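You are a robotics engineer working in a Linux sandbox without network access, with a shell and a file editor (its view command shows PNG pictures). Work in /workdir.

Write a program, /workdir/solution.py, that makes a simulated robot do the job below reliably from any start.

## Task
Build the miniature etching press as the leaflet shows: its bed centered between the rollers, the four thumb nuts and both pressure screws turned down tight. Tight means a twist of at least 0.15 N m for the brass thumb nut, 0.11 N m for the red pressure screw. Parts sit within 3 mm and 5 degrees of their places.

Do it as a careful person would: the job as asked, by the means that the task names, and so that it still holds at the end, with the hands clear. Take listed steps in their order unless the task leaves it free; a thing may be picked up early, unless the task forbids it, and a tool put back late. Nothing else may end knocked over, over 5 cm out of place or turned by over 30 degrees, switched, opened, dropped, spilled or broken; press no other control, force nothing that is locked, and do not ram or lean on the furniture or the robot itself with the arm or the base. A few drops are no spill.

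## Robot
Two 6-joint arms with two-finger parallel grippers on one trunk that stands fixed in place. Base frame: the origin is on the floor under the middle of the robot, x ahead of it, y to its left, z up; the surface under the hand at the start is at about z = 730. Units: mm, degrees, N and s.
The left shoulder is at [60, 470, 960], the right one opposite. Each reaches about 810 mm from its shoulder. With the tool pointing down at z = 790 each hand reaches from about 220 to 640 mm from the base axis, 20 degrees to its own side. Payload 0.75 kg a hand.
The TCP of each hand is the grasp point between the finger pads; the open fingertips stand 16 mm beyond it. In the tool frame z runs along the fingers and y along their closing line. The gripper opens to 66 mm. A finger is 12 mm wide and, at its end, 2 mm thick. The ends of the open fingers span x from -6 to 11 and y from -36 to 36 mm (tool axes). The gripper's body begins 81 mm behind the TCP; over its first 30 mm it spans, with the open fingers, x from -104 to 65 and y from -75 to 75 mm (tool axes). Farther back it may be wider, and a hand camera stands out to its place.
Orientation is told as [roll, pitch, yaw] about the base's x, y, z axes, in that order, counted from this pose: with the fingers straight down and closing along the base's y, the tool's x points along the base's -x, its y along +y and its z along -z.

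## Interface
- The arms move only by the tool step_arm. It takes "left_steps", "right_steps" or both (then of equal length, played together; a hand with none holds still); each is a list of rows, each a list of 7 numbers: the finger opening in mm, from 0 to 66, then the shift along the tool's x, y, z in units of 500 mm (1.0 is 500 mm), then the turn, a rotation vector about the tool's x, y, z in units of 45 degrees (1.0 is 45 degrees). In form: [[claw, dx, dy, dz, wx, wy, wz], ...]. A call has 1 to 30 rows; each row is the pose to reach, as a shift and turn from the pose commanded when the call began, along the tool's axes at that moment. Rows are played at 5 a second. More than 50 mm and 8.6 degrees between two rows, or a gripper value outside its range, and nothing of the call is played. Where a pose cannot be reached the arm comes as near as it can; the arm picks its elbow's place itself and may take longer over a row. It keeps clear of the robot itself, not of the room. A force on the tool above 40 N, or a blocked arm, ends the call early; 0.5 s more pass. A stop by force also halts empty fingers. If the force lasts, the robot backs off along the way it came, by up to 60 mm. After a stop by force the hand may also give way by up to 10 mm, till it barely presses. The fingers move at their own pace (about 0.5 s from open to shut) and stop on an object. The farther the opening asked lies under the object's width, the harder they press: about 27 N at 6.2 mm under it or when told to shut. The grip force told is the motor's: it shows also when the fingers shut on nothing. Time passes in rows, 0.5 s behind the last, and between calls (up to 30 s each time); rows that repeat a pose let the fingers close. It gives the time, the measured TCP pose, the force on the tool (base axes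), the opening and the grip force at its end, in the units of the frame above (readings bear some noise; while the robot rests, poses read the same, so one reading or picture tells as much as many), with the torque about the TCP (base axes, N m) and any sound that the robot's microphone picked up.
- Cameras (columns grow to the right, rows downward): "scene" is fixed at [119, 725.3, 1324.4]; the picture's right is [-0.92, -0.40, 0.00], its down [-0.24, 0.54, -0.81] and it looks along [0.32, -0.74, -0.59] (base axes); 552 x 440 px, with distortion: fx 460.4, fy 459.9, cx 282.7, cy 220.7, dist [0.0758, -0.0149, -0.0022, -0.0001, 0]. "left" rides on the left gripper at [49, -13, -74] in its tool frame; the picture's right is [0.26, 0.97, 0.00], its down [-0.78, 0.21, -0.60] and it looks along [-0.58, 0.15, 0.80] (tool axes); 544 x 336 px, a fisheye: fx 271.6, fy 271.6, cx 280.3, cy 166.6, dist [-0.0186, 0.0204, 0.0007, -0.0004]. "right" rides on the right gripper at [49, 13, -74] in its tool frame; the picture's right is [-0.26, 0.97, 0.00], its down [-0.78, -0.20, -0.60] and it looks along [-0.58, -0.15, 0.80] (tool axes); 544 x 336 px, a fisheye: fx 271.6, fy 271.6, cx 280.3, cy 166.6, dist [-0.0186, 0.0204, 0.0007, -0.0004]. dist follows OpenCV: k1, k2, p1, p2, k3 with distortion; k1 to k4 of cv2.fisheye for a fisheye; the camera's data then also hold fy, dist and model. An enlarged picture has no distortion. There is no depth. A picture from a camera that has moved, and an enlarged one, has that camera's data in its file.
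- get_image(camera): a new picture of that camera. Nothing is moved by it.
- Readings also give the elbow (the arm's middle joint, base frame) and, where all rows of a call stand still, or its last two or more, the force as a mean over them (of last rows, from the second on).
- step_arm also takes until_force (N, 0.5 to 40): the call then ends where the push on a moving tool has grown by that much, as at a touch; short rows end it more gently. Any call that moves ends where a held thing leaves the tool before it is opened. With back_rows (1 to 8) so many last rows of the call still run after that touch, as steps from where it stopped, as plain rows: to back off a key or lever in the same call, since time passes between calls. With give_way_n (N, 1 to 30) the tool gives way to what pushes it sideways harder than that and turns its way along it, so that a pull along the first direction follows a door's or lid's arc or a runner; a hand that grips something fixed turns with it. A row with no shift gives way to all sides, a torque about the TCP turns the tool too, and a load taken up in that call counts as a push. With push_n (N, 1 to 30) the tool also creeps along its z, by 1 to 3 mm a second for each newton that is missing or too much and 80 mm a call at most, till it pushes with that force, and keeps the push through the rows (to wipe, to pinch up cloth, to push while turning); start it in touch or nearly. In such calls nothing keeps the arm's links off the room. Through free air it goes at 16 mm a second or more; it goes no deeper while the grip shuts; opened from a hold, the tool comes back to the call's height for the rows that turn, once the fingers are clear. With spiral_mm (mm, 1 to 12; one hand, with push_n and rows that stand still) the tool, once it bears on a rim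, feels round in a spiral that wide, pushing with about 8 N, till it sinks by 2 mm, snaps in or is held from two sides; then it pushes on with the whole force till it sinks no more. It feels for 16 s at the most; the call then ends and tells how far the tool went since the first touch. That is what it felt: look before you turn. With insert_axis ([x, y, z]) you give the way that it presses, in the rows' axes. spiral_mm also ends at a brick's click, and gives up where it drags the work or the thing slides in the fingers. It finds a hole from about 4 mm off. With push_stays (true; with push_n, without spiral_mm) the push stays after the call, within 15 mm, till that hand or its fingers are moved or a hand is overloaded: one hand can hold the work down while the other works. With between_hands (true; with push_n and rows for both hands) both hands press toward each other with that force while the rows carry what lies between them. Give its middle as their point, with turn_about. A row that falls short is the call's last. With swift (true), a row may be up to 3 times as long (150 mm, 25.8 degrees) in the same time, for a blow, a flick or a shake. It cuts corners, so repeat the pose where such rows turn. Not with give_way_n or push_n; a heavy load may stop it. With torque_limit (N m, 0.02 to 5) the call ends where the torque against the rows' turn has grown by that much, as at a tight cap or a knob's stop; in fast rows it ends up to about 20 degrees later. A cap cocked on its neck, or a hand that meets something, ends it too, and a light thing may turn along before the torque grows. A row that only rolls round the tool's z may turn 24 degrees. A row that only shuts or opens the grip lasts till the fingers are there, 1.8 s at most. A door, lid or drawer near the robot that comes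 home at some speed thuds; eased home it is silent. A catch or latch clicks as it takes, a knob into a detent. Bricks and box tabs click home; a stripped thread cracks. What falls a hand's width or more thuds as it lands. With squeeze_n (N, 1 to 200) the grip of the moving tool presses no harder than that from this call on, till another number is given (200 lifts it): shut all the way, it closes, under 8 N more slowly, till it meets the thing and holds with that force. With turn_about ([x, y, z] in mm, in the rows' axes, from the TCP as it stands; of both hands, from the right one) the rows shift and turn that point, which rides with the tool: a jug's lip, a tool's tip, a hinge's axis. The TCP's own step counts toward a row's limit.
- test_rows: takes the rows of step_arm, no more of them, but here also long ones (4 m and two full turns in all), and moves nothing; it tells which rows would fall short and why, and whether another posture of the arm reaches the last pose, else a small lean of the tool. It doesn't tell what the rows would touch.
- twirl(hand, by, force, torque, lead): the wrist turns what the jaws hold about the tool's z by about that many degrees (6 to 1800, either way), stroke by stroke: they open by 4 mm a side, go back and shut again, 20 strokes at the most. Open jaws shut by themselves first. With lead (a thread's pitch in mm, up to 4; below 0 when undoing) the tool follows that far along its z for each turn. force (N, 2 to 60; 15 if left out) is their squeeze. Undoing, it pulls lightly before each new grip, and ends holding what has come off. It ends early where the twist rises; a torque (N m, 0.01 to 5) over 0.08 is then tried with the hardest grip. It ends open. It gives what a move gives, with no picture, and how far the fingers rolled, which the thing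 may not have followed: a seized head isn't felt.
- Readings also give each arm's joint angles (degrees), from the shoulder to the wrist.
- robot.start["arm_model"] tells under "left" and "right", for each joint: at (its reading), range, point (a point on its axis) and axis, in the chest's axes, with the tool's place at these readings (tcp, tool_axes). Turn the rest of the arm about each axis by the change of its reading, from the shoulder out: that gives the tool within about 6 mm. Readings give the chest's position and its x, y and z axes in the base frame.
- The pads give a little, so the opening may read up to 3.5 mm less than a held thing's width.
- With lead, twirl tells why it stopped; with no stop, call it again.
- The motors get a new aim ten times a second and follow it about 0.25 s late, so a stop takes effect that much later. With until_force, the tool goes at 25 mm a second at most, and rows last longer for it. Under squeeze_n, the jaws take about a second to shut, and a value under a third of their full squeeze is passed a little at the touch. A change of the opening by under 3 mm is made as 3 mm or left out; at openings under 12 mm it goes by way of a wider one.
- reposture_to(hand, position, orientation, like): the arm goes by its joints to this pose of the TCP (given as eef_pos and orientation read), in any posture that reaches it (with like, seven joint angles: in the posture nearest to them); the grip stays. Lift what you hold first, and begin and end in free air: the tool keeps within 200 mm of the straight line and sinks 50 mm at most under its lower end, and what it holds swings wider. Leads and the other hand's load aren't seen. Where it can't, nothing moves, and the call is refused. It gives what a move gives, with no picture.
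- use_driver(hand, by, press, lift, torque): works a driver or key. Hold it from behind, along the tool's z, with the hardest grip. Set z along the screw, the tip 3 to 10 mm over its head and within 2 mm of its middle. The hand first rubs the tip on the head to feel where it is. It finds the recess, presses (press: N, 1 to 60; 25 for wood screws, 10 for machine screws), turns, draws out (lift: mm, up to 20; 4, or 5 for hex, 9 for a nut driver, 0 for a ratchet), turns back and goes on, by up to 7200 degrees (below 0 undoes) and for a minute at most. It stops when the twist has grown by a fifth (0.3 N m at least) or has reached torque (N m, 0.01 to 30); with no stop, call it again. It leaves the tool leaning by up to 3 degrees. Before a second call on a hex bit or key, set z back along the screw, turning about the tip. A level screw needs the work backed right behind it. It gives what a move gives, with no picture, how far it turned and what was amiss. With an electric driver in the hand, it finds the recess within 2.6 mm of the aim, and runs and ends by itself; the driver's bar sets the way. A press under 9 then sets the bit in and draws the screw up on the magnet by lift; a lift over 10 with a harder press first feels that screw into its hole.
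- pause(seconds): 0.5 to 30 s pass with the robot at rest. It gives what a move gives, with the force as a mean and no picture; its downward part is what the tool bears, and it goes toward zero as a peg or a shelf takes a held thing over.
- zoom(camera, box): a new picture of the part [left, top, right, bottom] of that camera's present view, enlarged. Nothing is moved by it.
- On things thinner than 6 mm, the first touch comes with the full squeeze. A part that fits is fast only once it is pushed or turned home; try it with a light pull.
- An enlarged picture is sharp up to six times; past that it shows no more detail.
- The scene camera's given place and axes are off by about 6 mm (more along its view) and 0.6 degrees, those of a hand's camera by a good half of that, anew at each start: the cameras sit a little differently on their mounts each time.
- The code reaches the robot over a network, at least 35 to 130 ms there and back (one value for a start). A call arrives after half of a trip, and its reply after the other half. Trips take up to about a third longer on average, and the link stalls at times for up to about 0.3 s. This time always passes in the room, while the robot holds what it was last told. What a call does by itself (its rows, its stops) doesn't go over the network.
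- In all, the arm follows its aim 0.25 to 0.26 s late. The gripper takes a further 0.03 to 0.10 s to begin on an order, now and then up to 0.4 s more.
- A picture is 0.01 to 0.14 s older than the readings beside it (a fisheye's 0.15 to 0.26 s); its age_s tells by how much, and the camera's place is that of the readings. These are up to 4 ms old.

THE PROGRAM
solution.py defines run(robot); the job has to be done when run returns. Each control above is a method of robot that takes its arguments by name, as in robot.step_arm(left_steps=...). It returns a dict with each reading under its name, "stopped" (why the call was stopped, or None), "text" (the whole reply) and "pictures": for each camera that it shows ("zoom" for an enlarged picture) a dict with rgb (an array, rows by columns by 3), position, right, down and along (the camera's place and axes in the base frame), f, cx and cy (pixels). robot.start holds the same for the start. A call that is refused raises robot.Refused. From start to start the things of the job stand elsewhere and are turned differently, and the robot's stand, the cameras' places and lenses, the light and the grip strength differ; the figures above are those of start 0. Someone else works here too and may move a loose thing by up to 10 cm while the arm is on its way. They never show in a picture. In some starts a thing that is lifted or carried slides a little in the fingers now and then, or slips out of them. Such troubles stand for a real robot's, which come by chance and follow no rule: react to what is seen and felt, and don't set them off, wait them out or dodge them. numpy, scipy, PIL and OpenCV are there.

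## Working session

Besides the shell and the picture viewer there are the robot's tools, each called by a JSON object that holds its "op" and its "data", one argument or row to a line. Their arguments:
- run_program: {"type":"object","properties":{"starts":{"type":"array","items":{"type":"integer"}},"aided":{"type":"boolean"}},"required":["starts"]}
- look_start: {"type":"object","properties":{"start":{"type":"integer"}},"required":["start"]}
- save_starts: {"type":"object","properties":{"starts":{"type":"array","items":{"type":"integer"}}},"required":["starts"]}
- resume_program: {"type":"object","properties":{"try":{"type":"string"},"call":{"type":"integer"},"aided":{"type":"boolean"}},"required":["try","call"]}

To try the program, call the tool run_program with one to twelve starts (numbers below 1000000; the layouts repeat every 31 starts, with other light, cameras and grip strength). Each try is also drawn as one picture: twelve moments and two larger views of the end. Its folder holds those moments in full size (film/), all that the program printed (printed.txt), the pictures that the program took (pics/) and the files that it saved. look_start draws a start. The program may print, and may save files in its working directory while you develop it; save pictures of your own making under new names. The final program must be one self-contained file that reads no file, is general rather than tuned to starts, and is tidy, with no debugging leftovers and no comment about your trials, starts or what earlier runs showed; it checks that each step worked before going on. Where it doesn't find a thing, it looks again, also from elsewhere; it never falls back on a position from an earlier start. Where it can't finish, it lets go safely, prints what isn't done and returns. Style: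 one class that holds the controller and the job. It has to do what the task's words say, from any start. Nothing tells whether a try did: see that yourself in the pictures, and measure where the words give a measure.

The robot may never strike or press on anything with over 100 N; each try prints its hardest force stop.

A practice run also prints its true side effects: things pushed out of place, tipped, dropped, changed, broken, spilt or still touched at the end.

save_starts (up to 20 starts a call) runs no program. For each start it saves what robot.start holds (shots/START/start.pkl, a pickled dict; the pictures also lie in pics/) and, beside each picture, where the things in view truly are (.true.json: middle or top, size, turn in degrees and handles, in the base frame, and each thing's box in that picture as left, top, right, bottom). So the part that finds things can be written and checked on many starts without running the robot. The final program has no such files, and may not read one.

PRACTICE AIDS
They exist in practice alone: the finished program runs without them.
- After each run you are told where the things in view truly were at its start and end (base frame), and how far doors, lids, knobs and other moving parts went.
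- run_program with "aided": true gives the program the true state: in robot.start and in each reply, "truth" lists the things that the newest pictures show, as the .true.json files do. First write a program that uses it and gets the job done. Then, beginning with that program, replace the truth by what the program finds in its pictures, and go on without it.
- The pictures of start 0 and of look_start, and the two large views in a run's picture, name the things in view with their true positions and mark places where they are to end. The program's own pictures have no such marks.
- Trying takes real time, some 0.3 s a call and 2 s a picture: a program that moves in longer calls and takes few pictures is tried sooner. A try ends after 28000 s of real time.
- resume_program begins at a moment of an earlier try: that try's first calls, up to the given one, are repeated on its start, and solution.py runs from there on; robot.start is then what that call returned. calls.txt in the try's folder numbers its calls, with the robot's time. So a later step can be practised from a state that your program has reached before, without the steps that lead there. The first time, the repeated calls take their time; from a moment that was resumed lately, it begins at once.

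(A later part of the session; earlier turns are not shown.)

```bash
cd /workdir; cat src/f_plan.py
```

```text
    # ------------------------------------------------------------ choosing grasps

    def strain(self, arm, tool):
        """How awkward a tool pose is for the arm; infinite where it is out of reach."""
        if tool[2, 2] > -.62 or not self.reaches(arm, tool):
            return np.inf
        joints = inverse(arm.side, tool)
        return ((angle(-tool[:3, 2], UP) / 22) ** 2 + max(0., norm(wrist(arm.side, tool)) - 560) / 25
                + (joints[3] / 70) ** 2 + (joints[5] / 160) ** 4)

    def is_free(self, arm, tool, opening, thing, margin=2.5):
        """Whether the hand can come straight down to this pose without touching anything but the thing."""
        hand = hand_shape(round(opening))
        if apply(tool, hand.corners)[:, 2].min() < TABLE + .5 or gap(hand, self.aim(arm, tool), PLATFORM, np.eye(4), 7) < 6:
            return False
        return all(gap(hand, shift(z=up) @ tool, other.kind.shape, other.pose, margin + 1) > margin
                   for other in self.things if other is not thing and (thing is None or other.host is not thing)
                   and norm(other.pose[:2, 3] - tool[:2, 3]) < 250
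                   for up in (0, 20, 45))

    def easiest(self, arm, tools, opening, thing, margin=2.5, bound=np.inf):
        """The least awkward of the tool poses that is free, with its cost."""
        for cost, tool in sorted(((self.strain(arm, tool), tool) for tool in tools), key=lambda option: option[0])[:30]:
            if cost < bound and self.is_free(arm, tool, opening, thing, margin):
                return cost, tool
        return np.inf, None

    def easiest_goal(self, arm, thing, grip, width, goals, bound=np.inf):
        """Of the goals, each a cost and a pose, the one that a thing held like this is best brought to."""
        best = None
        for extra, goal in goals:
            if extra < bound:
                tools = [goal @ turn @ inv(grip) for turn in thing.kind.alike]
                cost, tool = self.easiest(arm, tools, width + 5, thing, .5, bound - extra)
                if tool is not None:
                    bound, best = extra + cost, tool @ grip
        return (np.inf if best is None else bound), best

    def plan(self, thing, choices, goals):
        """The best way to take a thing so that it can be brought to one of the goals."""
        options, best = [], Record(cost=np.inf)
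        for arm, grasp in product(self.arms, choices):
            tools = [thing.pose @ turn @ grasp.tool for turn in thing.kind.alike]
            options.append((grasp.cost + min(self.strain(arm, tool) for tool in tools), arm, grasp, tools))
        for least, arm, grasp, tools in sorted(options, key=lambda option: option[0]):
            if least >= best.cost:
                break
            cost, tool = self.easiest(arm, tools, min(grasp.width + 14, 66), thing)
            if tool is not None:
                cost += grasp.cost
                cost += self.easiest_goal(arm, thing, grasp.grip, grasp.width, goals, best.cost - cost)[0]
                if cost < best.cost:
                    best = Record(cost=cost, arm=arm, thing=thing, width=grasp.width, tool=inv(thing.pose) @ tool, grip=grasp.grip)
        return best

    def room_for(self, thing):
        """For each cell of the table: how far it is from other things, from unseen ground and from the frame's ways."""
        free = cv2.morphologyEx(self.bare.astype(np.uint8), cv2.MORPH_CLOSE, np.ones((3, 3), np.uint8))
        for other in sorted(self.things, key=lambda other: other is not thing):
            outline = cv2.convexHull(cells_of(apply(other.pose, other.kind.shape.corners))[:, ::-1].astype(np.int32))
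            cv2.fillConvexPoly(free, outline, int(other is thing))
        x, y = self.frame.pose[:2, 3]
        (_, low), (far, high) = cells_of(np.array([[0, min(y, -25) - 95], [x + 105, max(y, 0) + 85]]))
        free[:far, low:high] = 0
        return cv2.distanceTransform(free, cv2.DIST_L2, 5) * CELL

    def resting_places(self, thing):
        """Free poses to put a thing aside in, each with a cost: upright, or else lying so that it can be stood up next."""
        kind, goals, room = thing.kind, [], self.room_for(thing)
        if kind is SCREW:
            goals = [(0., holder.pose @ hole.pose) for holder in self.loose(BLOCK) for hole in self.free_holes(holder, thing)]
        spots = np.array(list(product(range(260, 620, 20), range(-480, 481, 20), [TABLE])))
        away = np.min([np.linalg.norm((spots - shoulder(side))[:, :2], axis=1) for side in (-1, home_side(kind))], axis=0)
        for rest in kind.rests[kind is SCREW:]:
            for turn in range(0, 360, 360 if kind is NUT and rest[2, 2] > .9 else 30) if rest[2, 2] > -.9 else ():
                pose = rot('z', turn) @ rest
                cells = cells_of(spots[:, None] + apply(pose, edges(kind.shape, 16.)[0]))
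                free = room[cells[..., 0], cells[..., 1]].min(1)
                costs = np.maximum(np.abs(away - 400) - 65, 0) / 25 + np.maximum(45 - free, 0) / 10 + 1e3 * (free < 16)
                for side in 1, -1:
                    for k in np.argsort(costs + 1e3 * (spots[:, 1] * side < 0))[:3]:
                        if costs[k] < 1e3 and spots[k, 1] * side > 0:
                            awry = abs(wrap(heading(pose[:2, 2]) - heading(shoulder(side) - spots[k])))
                            goals.append((costs[k] + (0 if rest[2, 2] > .9 else 30 + awry / 15), shift(*spots[k]) @ pose))
        return sorted(goals, key=lambda goal: goal[0])

    def free_holes(self, holder, screw):
        return [hole for hole in HOLES if all(other is screw or norm((holder.pose @ hole.pose - other.pose)[:3, 3]) > 15
                                              for other in self.loose(SCREW))]

    # ------------------------------------------------------------ taking and letting go

    def hover(self, arm, tool, thing):
        """Brings the hand near a grasp, with the thing in view."""
        for back in 70, 55, 40, 25:
            pose = self.drawn_in(arm, shift(z=70 - back) @ tool @ shift(z=-back))
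            if self.is_free(arm, pose, arm.opening, thing):
                break
        self.travel(arm, pose)

    def take(self, plan):
        """Grasps a thing as planned, lifts it and measures how it sits in the fingers."""
        arm, thing, before = plan.arm, plan.thing, plan.thing.pose
        arm.opening = min(plan.width + 14, 66)
        self.hover(arm, before @ plan.tool, thing)
        for attempt in range(6):
            if not self.see(arm, thing, 3 if attempt else 18):
                self.forget(thing)
                raise RuntimeError('the %s is not where it was' % thing.kind.name)
            if not attempt:
                self.scan(arm)
            tool = nearest_alike(thing.kind, thing.pose, before) @ plan.tool
            if not self.is_free(arm, tool, arm.opening, thing, 1.):
                raise RuntimeError('there is no room for the fingers')
            if attempt and norm((tool - self.tool(arm))[:2, 3]) < .9 + .2 * attempt:
                break
            top = apply(thing.pose, thing.kind.shape.corners * [1, thing.kind is not WHEEL, 1])[:, 2].max()
            clear = min(top + 4 - apply(tool, [0, 0, 16])[2], 22)
            self.hop(arm, shift(z=clear) @ tool, share=.6 if attempt else 1.)
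        if self.sink(arm, (self.tool(arm) - tool)[2, 3]) > 2.5:
            raise RuntimeError('the fingers met something')
        self.set_opening(arm, 0)
        if abs(self.width(arm) - plan.width + 1) > 3:
            raise RuntimeError('the grasp missed')
        arm.held, arm.span, thing.host = thing, self.width(arm), None
        arm.grip = aligned(nearest_alike(thing.kind, inv(self.tool(arm)) @ thing.pose, plan.grip), plan.grip[1, :3], [0, 1, 0])
        arm.grip[1, 3] = plan.grip[1, 3]
        self.doubt[arm.slots, arm.slots] += np.eye(6) * .15
        self.rise(arm, 50)
        self.check_hold(arm, 4)

    def holds(self, arm):
        return arm.held is not None and abs(self.width(arm) - arm.span) < 4

    def check_hold(self, arm, doubt=1.):
        if not (self.holds(arm) and (self.see_held(arm, doubt) or self.see_held(arm, 12))):
            raise RuntimeError('the part has slipped')

    def let_go(self, arm):
        """Opens the fingers a little and draws them straight up."""
        thing, arm.held = arm.held, None
        thing.pose = self.tool(arm) @ arm.grip
        self.set_opening(arm, min(arm.span + 7, 66))
        self.rise(arm, 50)

    def put_aside(self, arm):
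        """Sets the held thing down on a free spot, a screw in its block if it can."""
        thing = arm.held
        _, arm.goal = self.easiest_goal(arm, thing, arm.grip, arm.span, self.resting_places(thing))
        if arm.goal is None:
            raise RuntimeError('there is no place to put the %s' % thing.kind.name)
        if thing.kind is SCREW and arm.goal[2, 2] > .9:
            holder = self.loose(BLOCK)[0]
            self.insert(arm, holder, min(HOLES, key=lambda hole: norm((holder.pose @ hole.pose - arm.goal)[:3, 3])))
        else:
            self.travel(arm, shift(z=60) @ arm.goal @ inv(arm.grip))
            self.check_hold(arm)
            self.hop(arm, shift(z=8) @ arm.goal @ inv(arm.grip))
            self.sink(arm, (self.tool(arm) @ arm.grip - arm.goal)[2, 3] + 2, 3)
        self.let_go(arm)
        thing.pose = placed(arm.goal, [*thing.pose[:2, 3], arm.goal[2, 3]])
        if not self.see(arm, thing, 8):
            self.forget(thing)

    def plan_relay(self, thing):
        return self.plan(thing, thing.kind.handles or thing.kind.grasps, self.resting_places(thing))

    def relay(self, things):
        """Moves whichever of the things is easiest to a better place."""
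        plan = min((self.plan_relay(thing) for thing in things), key=lambda plan: plan.cost)
        if plan.cost == np.inf:
            raise RuntimeError('the %s is out of reach' % things[0].kind.name)
        self.take(plan)
        self.put_aside(plan.arm)

    # ------------------------------------------------------------ bringing the frame into reach

    def stretch(self, frame):
        """How far a wrist must be from its shoulder to work at all seats; a hand may lean a little unless it has to screw."""
        return max(norm(apply(frame @ seat.pose, [0, 0, seat.entry + HAND + 15]) - shoulder(home_side(seat.kind))) - lean
                   for seats, lean in ((LAID, 12), (SCREWED, 0)) for seat in seats)

    def in_the_way(self, start, way, margin):
        """The things that the frame would come near on a straight way."""
        poses = [shift(*np.multiply(way, share)) @ start for share in np.linspace(0, 1, int(norm(way) / 40) + 2)]
        return [thing for thing in self.things if thing is not self.frame and thing.host is not self.frame and any(
            gap(FRAME.shape, pose, thing.kind.shape, thing.pose, margin + 1) < margin for pose in poses
            if norm((pose - thing.pose)[:2, 3]) < 130 + thing.kind.shape.radius)]

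    def hemmed_in(self, way):
        """The things that would be much harder to take once the frame has gone that way and the press is built."""
        near = [thing for thing in self.things if thing.kind.handles and not thing.host
                and norm((thing.pose - self.frame.pose)[:2, 3] - way) < 170 + thing.kind.shape.radius]
        now, things = [self.plan_relay(thing).cost for thing in near], self.things
        self.things = things + [a_thing(seat.kind, seat.pose, self.frame) for seat in LAID + SCREWED if seat.kind is not LOWER]
        self.belief[12:14] += way
        self.settle()
        then = [self.plan_relay(thing).cost for thing in near]
        self.things = things
        self.belief[12:14] -= way
        self.settle()
        return [thing for thing, before, after in zip(near, now, then) if after > before + 3]

    def station(self, start):
        """How good the best place to work is that the frame can be shoved to sideways, and its y."""
        options = [(max(self.stretch(shift(y=way) @ start), EASY) + abs(way) / 20 + 6 * (way != 0), way)
                   for way in [0, *range(-240, -7, 4), *range(8, 241, 4)]]
        for cost, way in sorted(options):
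            first = np.sign(way) * 8
            if way == 0 or all(thing.kind.handles for thing in self.in_the_way(shift(y=first) @ start, (0, way - first), 12)):
                return cost, start[1, 3] + way

    def nearest_x(self):
        """How near the robot the frame is best brought, without leaving the table."""
        edge = MAP_CORNER[0] + CELL * np.argmax(self.bare.sum(1) > self.bare.sum(1).max() / 3)
        options = [(self.station(placed(self.frame.pose, [x, self.frame.pose[1, 3], TABLE]))[0] - x / 4, x)
                   for x in {max(x, edge + 50) for x in (TOW_END, 298, 284, 270)}]
        return min(min(options)[1], self.frame.pose[0, 3])

    def handle_for(self, way):
        """The arm, its opening and the tool's pose in the frame's axes with which to move the frame along x or y."""
        if way[0]:
            tools = grasps((68.1 if self.frame.pose[0, 3] + way[0] < TOW_END - 1 else -68.1, 0, 32), 26, 90, (0, -10, 10))
        else:
            side = -np.sign(way[1])
            tools = grasps((0, side * 59, 21), 66, 90, (side * 23, side * 30, side * 40))
        start = self.frame.pose
        ends = start, shift(*way) @ start
        options = [(grasp.cost + sum(self.strain(arm, end @ grasp.tool) for end in ends), arm, grasp) for arm, grasp in product(self.arms, tools)]
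        for cost, arm, grasp in sorted(options, key=lambda option: option[0]):
            if (cost < np.inf and self.is_free(arm, start @ grasp.tool, grasp.width, None)
                    and self.is_free(arm, ends[1] @ grasp.tool, grasp.width, self.frame)):
                return arm, grasp.width, grasp.tool
        raise RuntimeError('the frame is out of reach')

    def drive(self, arm, way, lift):
        """Forces the tool along a level line in short steps, steering the soft arm by where it has got to."""
        start, ahead, command = self.tool(arm)[:3, 3], unit([*way, 0]), shift(z=lift) @ arm.command
        for _ in range(int(norm(way) / 10) + 8):
            off = self.tool(arm)[:3, 3] - start
            left = norm(way) - off @ ahead
            if left < 2:
                break
            off -= ahead * (off @ ahead)
            ease = 0 if lift else np.clip(.5 * (self.reading[arm.name + '_ft_force'][2] + 1) - .4 * off[2], -5, 7)
            command = shift(*(ahead * min(max(left, 5), 11) - off * [.6, .6, 0] + ease * UP)) @ command
            self.play(arm, [blend(arm.command, command, .5), command])

    def move_frame(self, way):
        """Tows the frame by a wall, easing its weight, or shoves it sideways with both fingertips."""
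        arm, arm.opening, handle = self.handle_for(way)
        towing = way[0] != 0
        self.travel(arm, self.drawn_in(arm, shift(z=110) @ self.frame.pose @ handle))
        self.scan(arm)
        if not self.see(arm, self.frame, 15) or self.in_the_way(self.frame.pose, way, 9):
            raise RuntimeError("the frame's way isn't clear")
        tool = self.frame.pose @ handle
        self.hop(arm, self.drawn_in(arm, shift(z=80) @ tool), 20)
        for _ in range(2):
            self.hop(arm, shift(z=25) @ tool, 70, .6)
        if self.sink(arm, (self.tool(arm) - tool)[2, 3]) > 4:
            raise RuntimeError('the fingers met the frame')
        try:
            if towing:
                self.set_opening(arm, 0)
            self.drive(arm, way + unit(way) * (0 if towing else 6), 17 if towing else 0)
        finally:
            moved, arm.droop = (self.tool(arm) - tool)[:2, 3], DROOP
            self.glide(arm, [shift(*-unit(way) * (0 if towing else 6)) @ self.tool(arm)], 15)
            if towing:
                self.set_opening(arm, 26)
            self.rise(arm, 115)
            self.belief[12:14] += moved
            self.settle()
            self.loosen_frame(20, 15)
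            self.see_frame(arm, 20, range(-24, 25, 6))

    def bring_frame(self, axis, goal):
        """Clears the frame's way and moves it to that x or y."""
        for _ in range(16):
            way = np.eye(2)[axis] * (goal - self.frame.pose[axis, 3])
            if norm(way) < 6 or axis == 0 and way[0] > 0:
                way = np.zeros(2)
            elif axis == 0 and goal < TOW_END < self.frame.pose[0, 3] - 20:
                way[0] += TOW_END - goal
            blockers = [thing for thing in self.in_the_way(self.frame.pose, way, 14) if thing.kind.handles] or self.hemmed_in(way)
            if blockers:
                self.relay(blockers)
            elif way.any():
                self.move_frame(way)
            else:
                return
        raise RuntimeError("the frame didn't come")

    # ------------------------------------------------------------ putting parts in place

    def miss(self, arm, host, seat):
        """How far the held part is shifted and turned from its place, in the base's axes."""
        place, pose = self.place_for(arm, host, seat), self.tool(arm) @ arm.grip
        return np.r_[(pose - place)[:3, 3], untwist(nearest_alike(seat.kind, pose, place) @ inv(place))[3:]]

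    def place_for(self, arm, host, seat):
        return nearest_alike(seat.kind, host.pose @ seat.pose, arm.goal)

    def over(self, arm, host, seat, height):
        """The tool's pose with the held part so high over its place."""
        return shift(z=height) @ self.place_for(arm, host, seat) @ inv(arm.grip)

    def insert(self, arm, host, seat):
        """Lines the held part up by sight and lowers it lightly, anew each time it lands on an edge."""
        low = (host.pose @ seat.pose)[2, 3] + seat.entry + seat.kind.shape.corners[:, 2].min()
        rise = max(30., apply(host.pose, host.kind.shape.corners)[:, 2].max() + 3 - low)
        self.travel(arm, self.drawn_in(arm, self.over(arm, host, seat, seat.entry + rise + 10)))
        for attempt in range(20):
            if attempt < 2 or attempt % 3 == 0:
                self.check_hold(arm)
                if not self.see(arm, host, 2 if attempt else 12):
                    raise RuntimeError("the %s can't be seen" % host.kind.name)
            miss = self.miss(arm, host, seat)
            if attempt and norm(miss[:2]) < 1.1 and miss[2] < seat.entry + 10 and norm(miss[3:]) < 2:
                for height in max(seat.entry - 4, seat.drop), seat.drop:
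                    short = self.sink(arm, self.miss(arm, host, seat)[2] - height, 3)
                    if short > 1.8:
                        break
                else:
                    return
                self.rise(arm, seat.entry + 10 - self.miss(arm, host, seat)[2])
            if not attempt and rise > 30:
                self.hop(arm, self.drawn_in(arm, self.over(arm, host, seat, seat.entry + rise - 15)), 20)
            self.hop(arm, self.over(arm, host, seat, seat.entry + 3), rise, .5 if attempt else 1.)
        raise RuntimeError("the %s doesn't go in" % seat.kind.name)

    def fetch(self, seat):
        """Takes a part for the seat in hand, after moving it to a handier place if need be."""
        goals = [(0., shift(z=seat.drop) @ self.frame.pose @ seat.pose)]
        for _ in range(6):
            for arm in self.arms:
                if arm.held:
                    _, arm.goal = self.easiest_goal(arm, arm.held, arm.grip, arm.span, goals, 8)
                    if arm.held.kind is seat.kind and arm.goal is not None:
                        return arm
                    self.put_aside(arm)
            if seat.kind in self.missing():
                self.look_for(seat.kind)
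            things = [thing for thing in self.things if thing.kind is seat.kind and not thing.done]
            things = [thing for thing in things if thing.host is self.frame] or things
            if not things:
                raise RuntimeError("a %s can't be found" % seat.kind.name)
            plans = [plan for plan in (self.plan(thing, seat.kind.grasps, goals) for thing in things) if plan.cost < 6]
            if plans:
                self.take(min(plans, key=lambda plan: plan.cost - plan.thing.pose[1, 3] * seat.pose[1, 3] / 2000))
            else:
                self.relay(things)
        raise RuntimeError("a %s can't be taken" % seat.kind.name)

    def is_seated(self, arm, thing, seat):
        """Looks at a part in the frame, from other sides too if need be, and tells whether it is in its place."""
        for turn in None, -60, 30, -20:
            if turn is not None:
                self.travel(arm, self.vantage(arm, thing.pose[:3, 3], 230, turn * arm.side))
            thing.seat = nearest_alike(seat.kind, seat.pose, thing.seat)
            if self.see(arm, self.frame, 3 if turn is None else 10) and self.see_seated(arm, thing, 2.):
                off, turned = difference(seat.kind, thing.seat, seat.pose)
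                self.note('seated', seat.kind.name, off, turned, untwist(inv(nearest_alike(seat.kind, seat.pose, thing.seat)) @ thing.seat))
                if off < 2.2 and turned < 3:
                    return True
        if not self.see_seated(arm, thing, 15):
            self.forget(thing)
        return False

    def lay(self, seat):
        """Puts a part in its place and checks that it has stayed there."""
        arm = self.fetch(seat)
        thing = arm.held
        self.insert(arm, self.frame, seat)
        self.let_go(arm)
        thing.host, thing.seat = self.frame, inv(self.frame.pose) @ thing.pose
        thing.done = self.is_seated(arm, thing, seat)
        if not thing.done:
            raise RuntimeError("the %s isn't down in its place" % seat.kind.name)
```

```bash
cd /workdir; cat dev/harness.py dev/x14.py dev/x13.py dev/x11.py dev/refit.py dev/calls.py dev/ed.py; cat show.sh; ls runs | tail -8
```

```text
# ================================================================ DEV
import pickle, time
np.set_printoptions(precision=2, suppress=True, linewidth=220)
class Dev(PressBuilder):
    def __init__(s, robot, path=None):
        if path: s.robot = robot; s.reading = robot.start; s.restore('/workdir/runs/%s.pkl' % path)
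        else: super().__init__(robot); s.log = []; s.n = 0
        s.rec('start', {}, robot.start)
    def rec(s, name, kw, r):
        d = {k: v for k, v in r.items() if k != 'pictures'}
        d['pics'] = {c: {**{k: v for k, v in p.items() if k != 'rgb'}, 'png': cv2.imencode('.png', np.ascontiguousarray(p['rgb'][:, :, ::-1]))[1]} for c, p in (r.get('pictures') or {}).items()}
        s.log.append((s.n, name, kw, d, dict(belief=s.belief.copy(), arms={a.name: dict(eye=a.eye, command=a.command, droop=a.droop.copy(), grip=a.grip) for a in s.arms})))
    def call(s, control, **kw):
        t = time.time(); r = super().call(control, **kw); s.n += 1; s.rec(control, kw, r); s.log[-1][3]['real'] = time.time() - t
        if r.get('stopped'): print(s.n, 'STOP', control, r['stopped'])
        return r
    def save(s): pickle.dump(s.log, open('log.pkl', 'wb'))
    def show(s, a, tag=''):
        L = s.reading; h = a.name
        print(s.n, tag, 't', L['t'], 'tool', s.tool(a)[:3, 3], 'dq', s.read_joints(a) - inverse(a.side, a.command), 'F', L[h + '_ft_force'], 'w', L[h + '_gripper_width'], L[h + '_gripper_force'])
    def draw(s, view, items, text=''):
        im = (255 * (view.rgb / 255.) ** .75).astype(np.uint8)
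        for k, (shape, pose, bl) in enumerate(items):
            p, _, _ = visible(view, shape, pose, bl, 4)
            if len(p):
                for u in project(view, apply(pose, p)): cv2.circle(im, (int(u[0] * 16), int(u[1] * 16)), 12, [(255, 0, 0), (255, 255, 0), (255, 0, 255)][k % 3], -1, cv2.LINE_AA, 4)
        cv2.putText(im, text, (4, 20), 0, .65, (0, 0, 0), 4); cv2.putText(im, text, (4, 20), 0, .65, (255, 255, 0), 1)
        cv2.imwrite('v%04d.jpg' % s.n, im[:, :, ::-1])
    def trace(s, arm, view, found, thing, patch):
        t = '%s s%.2f n%d b%.2f i%.2f t%.2f w%.2f' % (thing.kind.name[:9], found.score, len(found.points), found.bare, found.inside, found.tint, found.whole)
        s.note(s.n, 'id', t, thing.pose[:3, 3]); s.draw(view, [(thing.kind.shape, found.pose, s.blockers(arm, thing))], t)
    def absorb(s, arm, found, thing):
        old = s.camera(arm) @ found.pose
        c = super().absorb(arm, found, thing)
        s.note(s.n, 'absorb', arm.name, thing.kind.name, 'score %.2f chi %.1f' % (found.score, c), 'inn', untwist(inv(thing.pose) @ old), s.belief[arm.slots], s.belief[12:] if thing is s.frame else '')
        s.log[-1][4].setdefault('fits', []).append((arm.name, thing.kind.name, found.pose, found.information, found.score, s.read_joints(arm)))
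        return c
    def note(s, *a):
        with open('notes.txt', 'a') as f: print(*a, file=f)
    def trace_held(s, arm, view, found):
        t = 'held %s s%.2f n%d' % (arm.held.kind.name[:9], found.score, len(found.points))
        s.note(s.n, t, 'change', untwist(inv(arm.grip) @ arm.eye @ found.pose), 'pos', (arm.eye @ found.pose)[:3, 3], 'w', s.width(arm))
        s.draw(view, [(arm.held.kind.shape, found.pose, s.blockers(arm, arm.held))], t)
    def recognise(s, arm, view, thing, poses, doubt, tilt=2.):
        f = super().recognise(arm, view, thing, poses, doubt, tilt)
        if f.score and (thing.host or any(thing is t for t in s.things)):
            t = '%s s%.2f n%d t%.2f b%.2f' % (thing.kind.name, f.score, len(f.points), f.tint, f.bare)
            if f.good or s.knows(thing): s.draw(view, [(thing.kind.shape, f.pose, s.blockers(arm, thing))], t)
            s.note(s.n, 'see' if f.good else 'NOT SEEN', t, untwist(inv(poses[0]) @ s.camera(arm) @ f.pose))
        return f
    def hop(s, arm, pose, *a, **k):
        super().hop(arm, pose, *a, **k)
        s.note(s.n, 'hop err', (s.tool(arm) - pose)[:3, 3], untwist(inv(pose) @ s.tool(arm))[3:], 'droop', arm.droop)
    def sink(s, arm, depth, *a):
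        p = s.tool(arm); r = super().sink(arm, depth, *a)
        s.note(s.n, 'sink %.1f short %.1f' % (depth, r), 'moved', (s.tool(arm) - p)[:3, 3], 'F', s.reading[arm.name + '_ft_force']); return r
    def take(s, plan):
        s.note(s.n, '-- take', plan.arm.name, plan.thing.kind.name, plan.thing.pose[:3, 3], 'cost %.1f' % plan.cost, 'tilt %.0f' % angle(-(plan.thing.pose @ plan.tool)[:3, 2], UP), 't', s.reading['t']); super().take(plan)
    def put_aside(s, arm):
        s.note(s.n, '-- aside', arm.held.kind.name); super().put_aside(arm); s.note(s.n, 'put at', arm.goal[:3, 3])
    def move_frame(s, way):
        s.note(s.n, '-- move frame', way); super().move_frame(way); s.note(s.n, 'frame at', s.belief[12:])
    def insert(s, arm, host, seat):
        s.note(s.n, '-- insert', arm.name, seat.kind.name, seat.pose[:3, 3], 't', s.reading['t']); super().insert(arm, host, seat); s.note(s.n, 'inserted', s.miss(arm, host, seat))
    def mark(s, name):
        state = {k: v for k, v in s.__dict__.items() if k not in ('robot', 'log', 'reading')}
        class Pk(pickle.Pickler):
            def persistent_id(self, o): return IDS.get(id(o))
        with open('state_%d.pkl' % s.n, 'wb') as f: Pk(f).dump(state)
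        s.note(s.n, '==== MARK', name, 't', s.reading['t'])
    def restore(s, path):
        class Un(pickle.Unpickler):
            def persistent_load(self, k): return NAMED[k]
        s.__dict__.update(Un(open(path, 'rb')).load()); s.log = []
NAMED = {k.name: k for k in KINDS}; NAMED.update({'seat%d' % i: t for i, t in enumerate(LAID + SCREWED + HOLES)}); IDS = {id(v): k for k, v in NAMED.items()}
def roll(s,arm,deg,pace=23.,**o):
    rows=[[float(arm.opening),0,0,0,0,0,t/45] for t in np.linspace(0,deg,int(abs(deg)/pace)+2)]
    r=s.call('step_arm',**{arm.name+'_steps':rows},**o); s.follow(arm,arm.command@rot('z',deg),r); return r
def run(robot):
    s=Dev(robot,'030_start5/state_562')
    try:
        seat=SCREWED[3]; arm=s.right; host=s.frame
        def rep(tag):
            R=s.reading; tip=apply(inv(host.pose@seat.pose)@s.tool(arm),[0,0,16])
            s.note('REP %-6s'%tag,'t %.0f'%R['t'],'tip',tip,'dq7 %.2f'%(s.read_joints(arm)-inverse(arm.side,arm.command))[5],'q7 %.0f'%R['right_joint angles'][6],'F',R['right_ft_force'],'Mz',R['right_moment'][2],'w',R['right_gripper_width'],R['right_gripper_force'],[l for l in R['text'].split('\n') if 'sound' in l or 'heard' in l])
        s.set_opening(arm,32); s.rise(arm,50)
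        for t in s.things:
            if t.kind is NUT and t.host is host: t.done=True; t.seat=seat.pose
        s.settle()
        seat=SCREWED[4]
        arm=s.fetch(seat); thing=arm.held
        arm.goal=nearest_alike(SCREW,arm.goal,shift()@rot('z',110)@DOWN@arm.grip)
        s.travel(arm, s.drawn_in(arm, s.over(arm, host, seat, seat.entry + 40)))
        for attempt in range(12):
            if attempt<2 or attempt%3==0:
                s.check_hold(arm); s.see(arm,host,2 if attempt else 12)
            miss=s.miss(arm,host,seat)
            if attempt and norm(miss[:2])<.8: break
            s.hop(arm,s.over(arm,host,seat,seat.entry+3),30,.5 if attempt else 1.)
        s.mark('above')
        for k in range(8):
            s.play(arm,[shift(z=-2)@arm.command]); s.note('REP down',s.miss(arm,host,seat),s.reading['right_ft_force'])
            if s.reading['right_ft_force'][2]>7: break
        s.mark('on')
        roll(s,arm,150-s.reading['right_joint angles'][6]); rep('first')
        arm.held=None; thing.host=host; thing.seat=inv(host.pose)@s.tool(arm)@arm.grip; s.settle()
        for k in range(11):
            arm.opening=38; roll(s,arm,-300); rep('back')
            ok=s.see_seated(arm,thing,3); s.note('REP   screw',ok,(thing.seat-seat.pose)[:3,3],angle(thing.seat[:3,2],UP))
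            tip=apply(inv(host.pose@seat.pose)@s.tool(arm),[0,0,16])
            if tip[2]>15.5: s.play(arm,[shift(z=-min(tip[2]-14,3))@arm.command])
            arm.opening=22; roll(s,arm,300); rep('turned')
        s.set_opening(arm,38); s.mark('end')
    except RuntimeError as e: print('gave up',e)
    finally: s.save()
def run(robot):
    s=Dev(robot,'027_start5/state_234')
    try:
        for seat in LAID[2:]:
            s.persist(s.lay,seat,tries=2); s.mark(seat.kind.name)
        s.persist(s.move_for,SCREWED,tries=2); s.mark('station2')
    except RuntimeError as e: print('gave up',e)
    finally: s.save()
def run(robot):
    s=Dev(robot)
    try:
        s.persist(s.calibrate); s.persist(s.survey)
        print('missing',[k.name for k in s.missing()])
        for t in s.things: s.note(t.kind.name,t.pose[:3,3],round(heading(t.pose[:2,0])))
        s.note('edge',MAP_CORNER[0] + CELL * np.argmax(s.bare.sum(1) > 25),'nearest',s.nearest_x())
        s.mark('surveyed')
        s.persist(s.bring_frame,0,s.nearest_x(),tries=2)
        s.persist(s.move_for,LAID,tries=2)
        s.mark('station')
        for seat in LAID:
            s.persist(s.lay,seat,tries=2); s.mark(seat.kind.name)
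    except RuntimeError as e: print('gave up',e)
    finally: s.save()
import sys,glob; sys.path.insert(0,'/workdir/dev')
exec(open('/workdir/dev/lib.py').read()); exec(open('/workdir/dev/harness.py').read())
from util import load,pics,mont
class Off(Dev):
    def note(s,*a): print(*a)
    def draw(s,view,items,text=''):
        im = (255 * (view.rgb / 255.) ** .75).astype(np.uint8)
        for k, (shape, pose, bl) in enumerate(items):
            p, _, _ = visible(view, shape, pose, bl, 4)
            for u in project(view, apply(pose, p)) if len(p) else (): cv2.circle(im, (int(u[0] * 16), int(u[1] * 16)), 12, [(255, 0, 0), (255, 255, 0), (255, 0, 255)][k % 3], -1, cv2.LINE_AA, 4)
        cv2.putText(im, text, (4, 20), 0, .65, (0, 0, 0), 4); cv2.putText(im, text, (4, 20), 0, .65, (255, 255, 0), 1); IMS.append(im)
IMS=[]; _L={}
def at(run,mark,n,held=None):
    """state at picture call n; held = kind held by the picture's arm"""
    d=glob.glob(f'/workdir/runs/{run}*')[0]
    if run not in _L: _L[run]=load(run)
    L=_L[run]; s=Off.__new__(Off); s.restore(d+f'/state_{mark}.pkl' if isinstance(mark,int) else '/workdir/runs/'+mark+'.pkl')
    e=[e for e in L if e[0]==n][0]; p=pics([x for x in L if n-6<=x[0]<=n])[n]
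    s.reading=p['read']; s.belief=e[4]['belief'].copy(); s.n=n; s.log=[e]; arm=s.left if p['cam']=='left' else s.right
    arm.grip=e[4]['arms'][arm.name]['grip']
    if held:
        arm.held=min((t for t in s.things if t.kind is held and not t.done),key=lambda t:0); arm.held.host=None
    s.settle()
    return s,arm,make_view(p)
import sys; sys.path.insert(0,'/workdir/dev')
from util import *
np.set_printoptions(precision=2,suppress=True,linewidth=200)
L=load(sys.argv[1]); a,b=int(sys.argv[2]),int(sys.argv[3]); hand=sys.argv[4] if len(sys.argv)>4 else None
for n,name,kw,d,c in L:
    if a<=n<=b and name not in('zoom','get_image','start'):
        h=hand or kw.get('hand') or ('left' if 'left_steps' in kw else 'right')
        k={x:(np.array(y[-1]) *[1,500,500,500,45,45,45],len(y)) if 'steps' in x else y for x,y in kw.items() if x not in('hand','like')}
        txt=[l for l in d['text'].split('\n') if not l.startswith(('left_','right_','t:','chest'))]
        print(n,name,h,k,'\n    ',d['t'],d[h+'_eef_pos'],d[h+'_orientation'],'F',d[h+'_ft_force'],'M',d[h+'_moment'],'w',d[h+'_gripper_width'],d[h+'_gripper_force'],'q',d[h+'_joint angles'],' '.join(txt)[:600])
def edit(p,*pairs):
    p='/workdir/'+p; s=open(p).read()
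    for a,b in pairs:
        if isinstance(a,tuple):
            i=s.index(a[0]); j=s.index(a[1],i) if a[1] else len(s); s=s[:i]+b+s[j:]
        else:
            assert a in s,(p,a); s=s.replace(a,b)
    open(p,'w').write(s)
#!/bin/sh
# last run dir (or given glob): print notes
cd /workdir; ls -d runs/${1}* | tail -1
026_start5
027_start0
027_start5
028_start5
029_start5
030_start5
031_start5
032_start5
```

```bash
cd /workdir; python3 dev/calls.py 028 294 306 left; sed -n '/-- take left bed/,/MARK bed/p' runs/028_start5/notes.txt | cut -c1-220
```

```text
296 step_arm left {'left_steps': (array([ 0.  , -3.97,  0.25, 23.6 , -0.13, -0.08, -0.3 ]), 11)} 
     364.3 [377.0, 44.7, 838.3] [0.2, 8.6, 6.4] F [0.8, -1.0, 1.3] M [0.09, -0.05, -0.06] w 57.4 33.2 q [50.6, 46.8, 0.0, 59.8, 7.3, 78.4, 55.2] left joints allow a turn about the tool's z of: [230.0, -120.0]
297 step_arm left {'left_steps': (array([ 0.  , -1.39, -0.28, 40.36, -0.7 ,  0.48,  0.34]), 18)} 
     368.5 [372.5, 43.6, 797.3] [1.3, 9.1, 6.3] F [1.8, -1.6, 2.5] M [0.14, -0.04, 0.1] w 57.4 33.4 q [51.2, 50.7, 0.0, 60.8, 7.2, 74.7, 55.1] left joints allow a turn about the tool's z of: [230.0, -120.0]
300 step_arm left {'left_steps': (array([ 0.  , -1.02, -0.04,  6.59,  0.  ,  0.  ,  0.  ]), 3)} 
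     370.4 [371.8, 43.8, 791.3] [1.4, 9.2, 6.2] F [-0.3, 2.1, 3.4] M [0.04, 0.15, 0.07] w 57.4 32.3 q [51.2, 51.1, 0.0, 61.1, 7.3, 74.1, 54.8] left joints allow a turn about the tool's z of: [230.0, -120.0]
301 step_arm left {'left_steps': (array([ 0.  , -0.23, -0.01,  1.48,  0.  ,  0.  ,  0.  ]), 1)} 
     371.2 [371.8, 43.7, 791.2] [1.3, 9.2, 6.2] F [0.0, 0.7, 3.1] M [0.09, 0.13, -0.04] w 57.4 32.9 q [51.2, 51.1, 0.0, 61.1, 7.3, 74.0, 54.8] left joints allow a turn about the tool's z of: [230.0, -120.0]
302 step_arm left {'left_steps': (array([ 0.  , -0.23, -0.01,  1.48,  0.  ,  0.  ,  0.  ]), 1)} 
     372.0 [371.9, 43.5, 790.9] [1.3, 9.1, 6.1] F [-0.4, 1.8, 3.9] M [0.07, 0.18, -0.06] w 57.4 33.2 q [51.2, 51.2, 0.0, 61.1, 7.3, 73.9, 54.7] left joints allow a turn about the tool's z of: [230.0, -120.0]
303 step_arm left {'left_steps': (array([64.4,  0. ,  0. ,  0. ,  0. ,  0. ,  0. ]), 1)} 
     373.9 [371.7, 43.7, 790.9] [1.3, 9.2, 6.1] F [-1.3, 0.9, 0.2] M [-0.02, -0.1, 0.03] w 64.4 0.0 q [51.2, 51.2, 0.0, 61.1, 7.3, 74.0, 54.7] left joints allow a turn about the tool's z of: [230.0, -120.0]
304 step_arm left {'left_steps': (array([ 64.4 ,   9.2 ,   0.93, -52.45,  -0.03,   0.1 ,   0.2 ]), 6)} 
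     375.7 [365.8, 47.6, 823.3] [2.9, 10.4, 5.9] F [0.2, 0.4, -5.5] M [-0.1, -0.02, -0.05] w 64.4 0.0 q [51.4, 48.5, 0.0, 59.8, 7.2, 79.9, 55.2] left joints allow a turn about the tool's z of: [230.0, -120.0]
275 -- take left bed [477.69 262.29 734.  ] cost 0.4 tilt 10 t 335.3
281 see bed s1.00 n92 t1.00 b0.00 [-5.77 -2.49 -0.51 -0.02 -0.3   0.35]
281 absorb left bed score 1.00 chi 0.0 inn [ 0.4  -0.15 -0.51 -0.02 -0.3   0.  ] [-0.25 -0.12  0.13  0.31  0.42 -2.31] 
283 hop err [-0.64  3.79 -3.28] [-0.05  0.23 -0.29] droop [-0.36  0.59  0.83 -0.01  0.23 -0.1 ]
284 see bed s0.99 n115 t1.00 b0.00 [-0.29  0.54 -0.76  0.17 -0.35 -0.08]
284 absorb left bed score 0.99 chi 0.3 inn [ 0.38 -0.17 -0.76  0.17 -0.35 -0.01] [-0.25 -0.21  0.13  0.3   0.4  -2.3 ] 
285 hop err [-0.09 -0.07  0.01] [-0.07  0.03 -0.06] droop [-0.34  0.61  0.8  -0.04  0.28 -0.04]
286 see bed s0.99 n126 t1.00 b0.00 [-0.17  0.23  0.06  0.26 -0.23  0.01]
286 absorb left bed score 0.99 chi 0.0 inn [ 0.09  0.05  0.06  0.26 -0.23  0.  ] [-0.25 -0.21  0.13  0.27  0.39 -2.29] 
287 sink 9.6 short -0.4 moved [-0.27  0.19 -9.99] F [-13.0, 5.4, 3.2]
290 held bed s1.00 n109 change [ 0.07  0.01 -0.25 -0.4   0.43  0.12] pos [57.46  0.01 24.38] w 57.4
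290 -- insert left bed [ 0.   0.  47.2] t 356.8
294 held bed s0.98 n108 change [-0.14  0.08 -0.13 -0.12 -0.07 -0.04] pos [57.58  0.09 24.53] w 57.4
295 see frame s0.86 n61 t0.66 b0.00 [ 0.74  0.27  0.89  0.09 -0.31  0.27]
295 absorb left frame score 0.86 chi 0.3 inn [ 0.86  0.2   0.89  0.09 -0.31  0.2 ] [-0.26 -0.09  0.12  0.41  0.34 -2.53] [311.44  42.02   3.88]
296 hop err [ 4.64  0.59 -0.7 ] [ 0.69 -0.49 -0.3 ] droop [-0.42  0.42  0.53 -0.02 -0.35 -0.12]
297 hop err [ 0.17 -0.53 -0.96] [-0.41  0.05 -0.23] droop [-0.32  0.91 -0.23 -0.23  0.26  0.29]
298 held bed s0.92 n107 change [ 0.04 -0.21  0.58  0.08  0.3   0.14] pos [57.63 -0.11 23.95] w 57.4
299 see frame s0.79 n145 t0.78 b0.00 [-0.59  0.18  0.07 -0.    0.38 -0.3 ]
299 absorb left frame score 0.79 chi 1.3 inn [-0.9   0.39  0.07 -0.01  0.38 -0.05] [-0.2  -0.13  0.11  0.19  0.21 -2.38] [311.77  41.83   3.63]
301 sink 6.7 short 0.6 moved [-0.69  0.09 -6.1 ] F [0.0, 0.7, 3.1]
302 sink 0.8 short 0.5 moved [ 0.1 -0.2 -0.3] F [-0.4, 1.8, 3.9]
302 inserted [-0.15 -0.85  0.37  0.51  0.11  0.38]
305 see frame s0.85 n247 t0.81 b0.00 [ 0.24 -0.38  0.39  0.03  0.03  0.01]
305 absorb left frame score 0.85 chi 0.4 inn [ 0.05 -0.14  0.39  0.03  0.03  0.02] [-0.19 -0.11  0.13  0.18  0.2  -2.41] [311.98  41.6    3.61]
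306 see bed s0.71 n95 t0.77 b0.22 [-0.14  0.81 -0.2  -0.03  0.26 -0.17]
seated bed 0.8494653449015642 0.3097959823138404 [-0.14  0.81 -0.2  -0.03  0.26 -0.17]
306 ==== MARK bed t 375.7
```

```bash
cd /workdir; cat dev/util.py; cat dev/chk.py; ls runs/028_start5 | head -30; ls pics | head
```

```text
import pickle,cv2,numpy as np,glob
def load(run):
    if not run.startswith('/'): run=glob.glob(f'/workdir/runs/{run}*')[0]
    return pickle.load(open(run+'/log.pkl','rb'))
def pics(L):
    out={};last=None
    for e in L:
        n,name,kw,d,c=e[:5]
        if 'left_eef_pos' in d: last=d
        for k,p in d['pics'].items():
            if 'png' not in p: continue
            p=dict(p);p['rgb']=cv2.imdecode(p['png'],1)[:,:,::-1];p['cam']=kw.get('camera',k);p['read']=last;p['cmd']=c;p['n']=n
            out[n if n else k]=p
    return out
def mont(ims,out='/workdir/pics/a.png',cols=3,scale=1,labels=None,gamma=1):
    ims=[cv2.resize(np.ascontiguousarray(i),None,fx=scale,fy=scale,interpolation=cv2.INTER_AREA if scale<1 else cv2.INTER_CUBIC) for i in ims]
    w=max(i.shape[1] for i in ims);h=max(i.shape[0] for i in ims);rows=(len(ims)+cols-1)//cols
    M=np.zeros((h*rows,w*cols,3),np.uint8)
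    for k,i in enumerate(ims):
        if gamma!=1: i=(255*(i/255.)**gamma).astype(np.uint8)
        if labels is not None: cv2.putText(i,str(labels[k]),(4,18),0,.6,(255,255,0),2)
        M[k//cols*h:k//cols*h+i.shape[0],k%cols*w:k%cols*w+i.shape[1]]=i
    cv2.imwrite(out,M[:,:,::-1])
def draw(v,items,im=None,scale=1):
    """items: (shape,pose,blockers)"""
    from geo import apply
    im=(255*(v.rgb/255.)**.7).astype(np.uint8) if im is None else im
    if scale!=1: im=cv2.resize(im,None,fx=scale,fy=scale,interpolation=cv2.INTER_CUBIC)
    for k,(s,T,bl) in enumerate(items):
        p,w=v.visible(s,T,bl,spacing=4/scale**.5)
        if len(p)==0: continue
        for u in (v.project(apply(T,p))+.5)*scale-.5:
            cv2.circle(im,(int(u[0]*16),int(u[1]*16)),10,[(255,0,0),(255,255,0),(255,0,255),(0,255,0),(0,255,255)][k%5],-1,cv2.LINE_AA,4)
    return im
import sys,glob,re; sys.path.insert(0,'/workdir/dev')
from offplan import *
np.set_printoptions(precision=1,suppress=True,linewidth=200)
for d in sorted(glob.glob(f'/workdir/runs/{sys.argv[1]}_*')):
    k=int(d.split('start')[1])%31; w=world(k); out=[]; txt=open(d+'/notes.txt').read().split('\n')
    for l in txt:
        m=re.match(r'THING (.*) \[(.*)\] (.*)',l)
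        if m:
            p=np.array(m[2].split(),float); t=min((t for t in w.things if t.kind.name==m[1]),key=lambda t:norm(t.pose[:3,3]-p))
            e=p-t.pose[:3,3]; out.append('%s%s'%(m[1].split()[0][:3],np.round(e).astype(int) if norm(e)>6 else ''))
    print(d[-11:],' '.join(out),[l for l in txt if l.startswith('nearest')])
calls.txt
film
film.png
log.pkl
notes.txt
pics
printed.txt
solution.py
state_275.pkl
state_306.pkl
state_344.pkl
state_395.pkl
state_426.pkl
state_458.pkl
state_490.pkl
v0240.jpg
v0241.jpg
v0244.jpg
v0245.jpg
v0247.jpg
v0248.jpg
v0250.jpg
v0251.jpg
v0253.jpg
v0254.jpg
v0259.jpg
v0263.jpg
v0264.jpg
v0267.jpg
v0268.jpg
a.png
b.png
c.png
```

```bash
cd /workdir; grep -h "REP" runs/032_start5/notes.txt | cut -c1-170; echo; grep -h "REP" runs/031_start5/notes.txt | cut -c1-170 | head -70
```

```text
REP down [-0.27  0.66 18.96  0.12 -0.2  -0.  ] [0.3, 1.9, 3.0]
REP down [-0.11  0.29 16.46 -0.01 -0.14 -0.  ] [-1.3, -0.6, 2.6]
REP down [ 0.37  0.49 13.96 -0.01 -0.14 -0.  ] [-1.5, -2.0, 2.4]
REP down [ 0.09  0.71 13.23  0.05 -0.01 -0.  ] [0.7, 1.3, 2.5]
REP down [-0.03  0.41  9.83  0.06 -0.01 -0.  ] [0.3, 2.7, 2.4]
REP down [-0.2   0.73  8.54  0.1  -0.1  -0.  ] [0.2, 1.7, 2.5]
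REP down [-0.55  0.4   6.83  0.06 -0.   -0.  ] [-0.6, 0.8, 2.8]
REP down [-1.01  0.77  5.31  0.03  0.09  0.  ] [-0.2, 2.4, 6.2]
REP first  t 761 tip [-1.03 -2.07 17.82] dq7 -0.90 q7 149 F [-1.8, -5.4, 8.4] Mz 0.14 w 24.4 32.4 []
REP back   t 764 tip [ 1.03 -0.54 14.06] dq7 0.61 q7 -150 F [-0.3, -0.1, 1.2] Mz -0.09 w 38.3 0.0 []
REP   screw True [-1.63 -0.05  5.67] 1.1620868778193154
REP turned t 769 tip [-1.2   1.24 13.44] dq7 -0.80 q7 149 F [1.2, 2.2, 2.2] Mz 0.12 w 24.9 12.0 []
REP back   t 773 tip [-1.14  0.48 13.05] dq7 0.63 q7 -149 F [-3.6, -5.1, -0.1] Mz -0.1 w 37.7 0.1 []
REP   screw True [-0.65 -0.15  6.08] 1.0997661542866946
REP turned t 777 tip [-1.07  0.13 12.75] dq7 -0.72 q7 149 F [-3.7, -5.8, -0.4] Mz 0.14 w 24.6 15.5 []
REP back   t 781 tip [-0.77 -0.3  12.56] dq7 0.83 q7 -149 F [-5.4, -8.8, 0.8] Mz -0.11 w 37.7 0.1 []
REP   screw True [-0.96  0.1   4.44] 0.7433684274496636
REP turned t 785 tip [-1.09  0.22 12.43] dq7 -0.96 q7 149 F [-1.9, -2.3, 0.0] Mz 0.11 w 24.6 15.6 []
REP back   t 788 tip [-1.02 -0.39 11.94] dq7 0.85 q7 -149 F [-2.0, -3.3, -0.1] Mz -0.1 w 37.7 0.1 []
REP   screw True [-1.25 -0.41  3.51] 1.018028981445142
REP turned t 792 tip [-1.13 -0.38 11.63] dq7 -1.01 q7 149 F [-2.6, -4.3, 0.5] Mz 0.11 w 24.9 13.3 []
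REP back   t 796 tip [-0.5  -0.3  11.55] dq7 0.74 q7 -149 F [3.1, 5.4, 1.1] Mz -0.13 w 37.7 0.1 []
REP   screw True [-0.61  0.03  2.77] 1.306694546182103
REP turned t 801 tip [-1.22 -1.05 10.81] dq7 -0.97 q7 149 F [-4.1, -5.3, -0.6] Mz 0.13 w 24.9 13.0 []
REP back   t 804 tip [-0.03 -1.   10.66] dq7 0.64 q7 -149 F [-0.2, 0.2, -0.2] Mz -0.07 w 37.7 0.0 []
REP   screw True [-0.66 -0.28  2.06] 1.6634614685170896
REP turned t 808 tip [-1.07  0.07 10.2 ] dq7 -0.96 q7 149 F [-1.1, -0.4, 0.2] Mz 0.09 w 24.6 15.9 []
REP back   t 812 tip [-0.46 -0.57  8.83] dq7 0.80 q7 -149 F [1.4, 3.8, -0.4] Mz -0.1 w 37.7 0.0 []
REP   screw True [-0.26  0.3   1.25] 1.8998840491724631

REP free   t 726 tip [2.29 0.64 3.53] dq7 -0.64 q7 -27 F [-0.7, 0.5, 0.3] Mz 0.06 w 31.6 0.1 []
REP step   t 727 tip [0.45 0.86 3.51] dq7 -1.26 q7 -24 F [4.5, 7.4, 3.7] Mz 0.36 w 18.3 33.3 []
REP step   t 728 tip [0.47 0.85 3.52] dq7 -0.99 q7 -21 F [2.4, 5.3, 1.4] Mz 0.45 w 18.6 32.5 []
REP step   t 729 tip [0.49 0.98 3.43] dq7 -1.38 q7 -18 F [0.5, 1.2, -0.3] Mz 0.42 w 18.6 32.7 []
REP step   t 730 tip [0.69 1.17 3.42] dq7 -1.43 q7 -16 F [0.7, 1.3, -0.5] Mz 0.42 w 18.8 33.3 []
REP step   t 731 tip [0.68 0.73 3.43] dq7 -0.88 q7 -12 F [-4.0, -4.3, -0.2] Mz 0.32 w 18.8 32.5 []
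REP step   t 732 tip [0.93 1.22 3.44] dq7 -0.81 q7 -9 F [4.5, 9.0, 3.8] Mz 0.25 w 18.8 32.6 []
REP step   t 733 tip [0.67 0.66 3.43] dq7 -0.52 q7 -6 F [-3.4, -4.9, -0.6] Mz 0.23 w 18.8 33.0 []
REP step   t 734 tip [0.64 0.47 3.42] dq7 -0.99 q7 -3 F [-1.9, -2.0, 0.1] Mz 0.23 w 18.6 32.7 []
REP step   t 735 tip [0.63 0.03 3.33] dq7 -0.31 q7 1 F [-5.6, -5.7, 0.8] Mz 0.2 w 18.3 32.7 []
REP step   t 736 tip [0.94 0.45 3.32] dq7 -0.59 q7 3 F [2.8, 5.4, 2.9] Mz 0.16 w 18.3 33.1 []
REP slip   t 737 tip [-3.22 -0.89  3.25] dq7 -1.20 q7 43 F [-1.4, 0.0, 6.1] Mz 0.32 w 18.0 32.9 []
```

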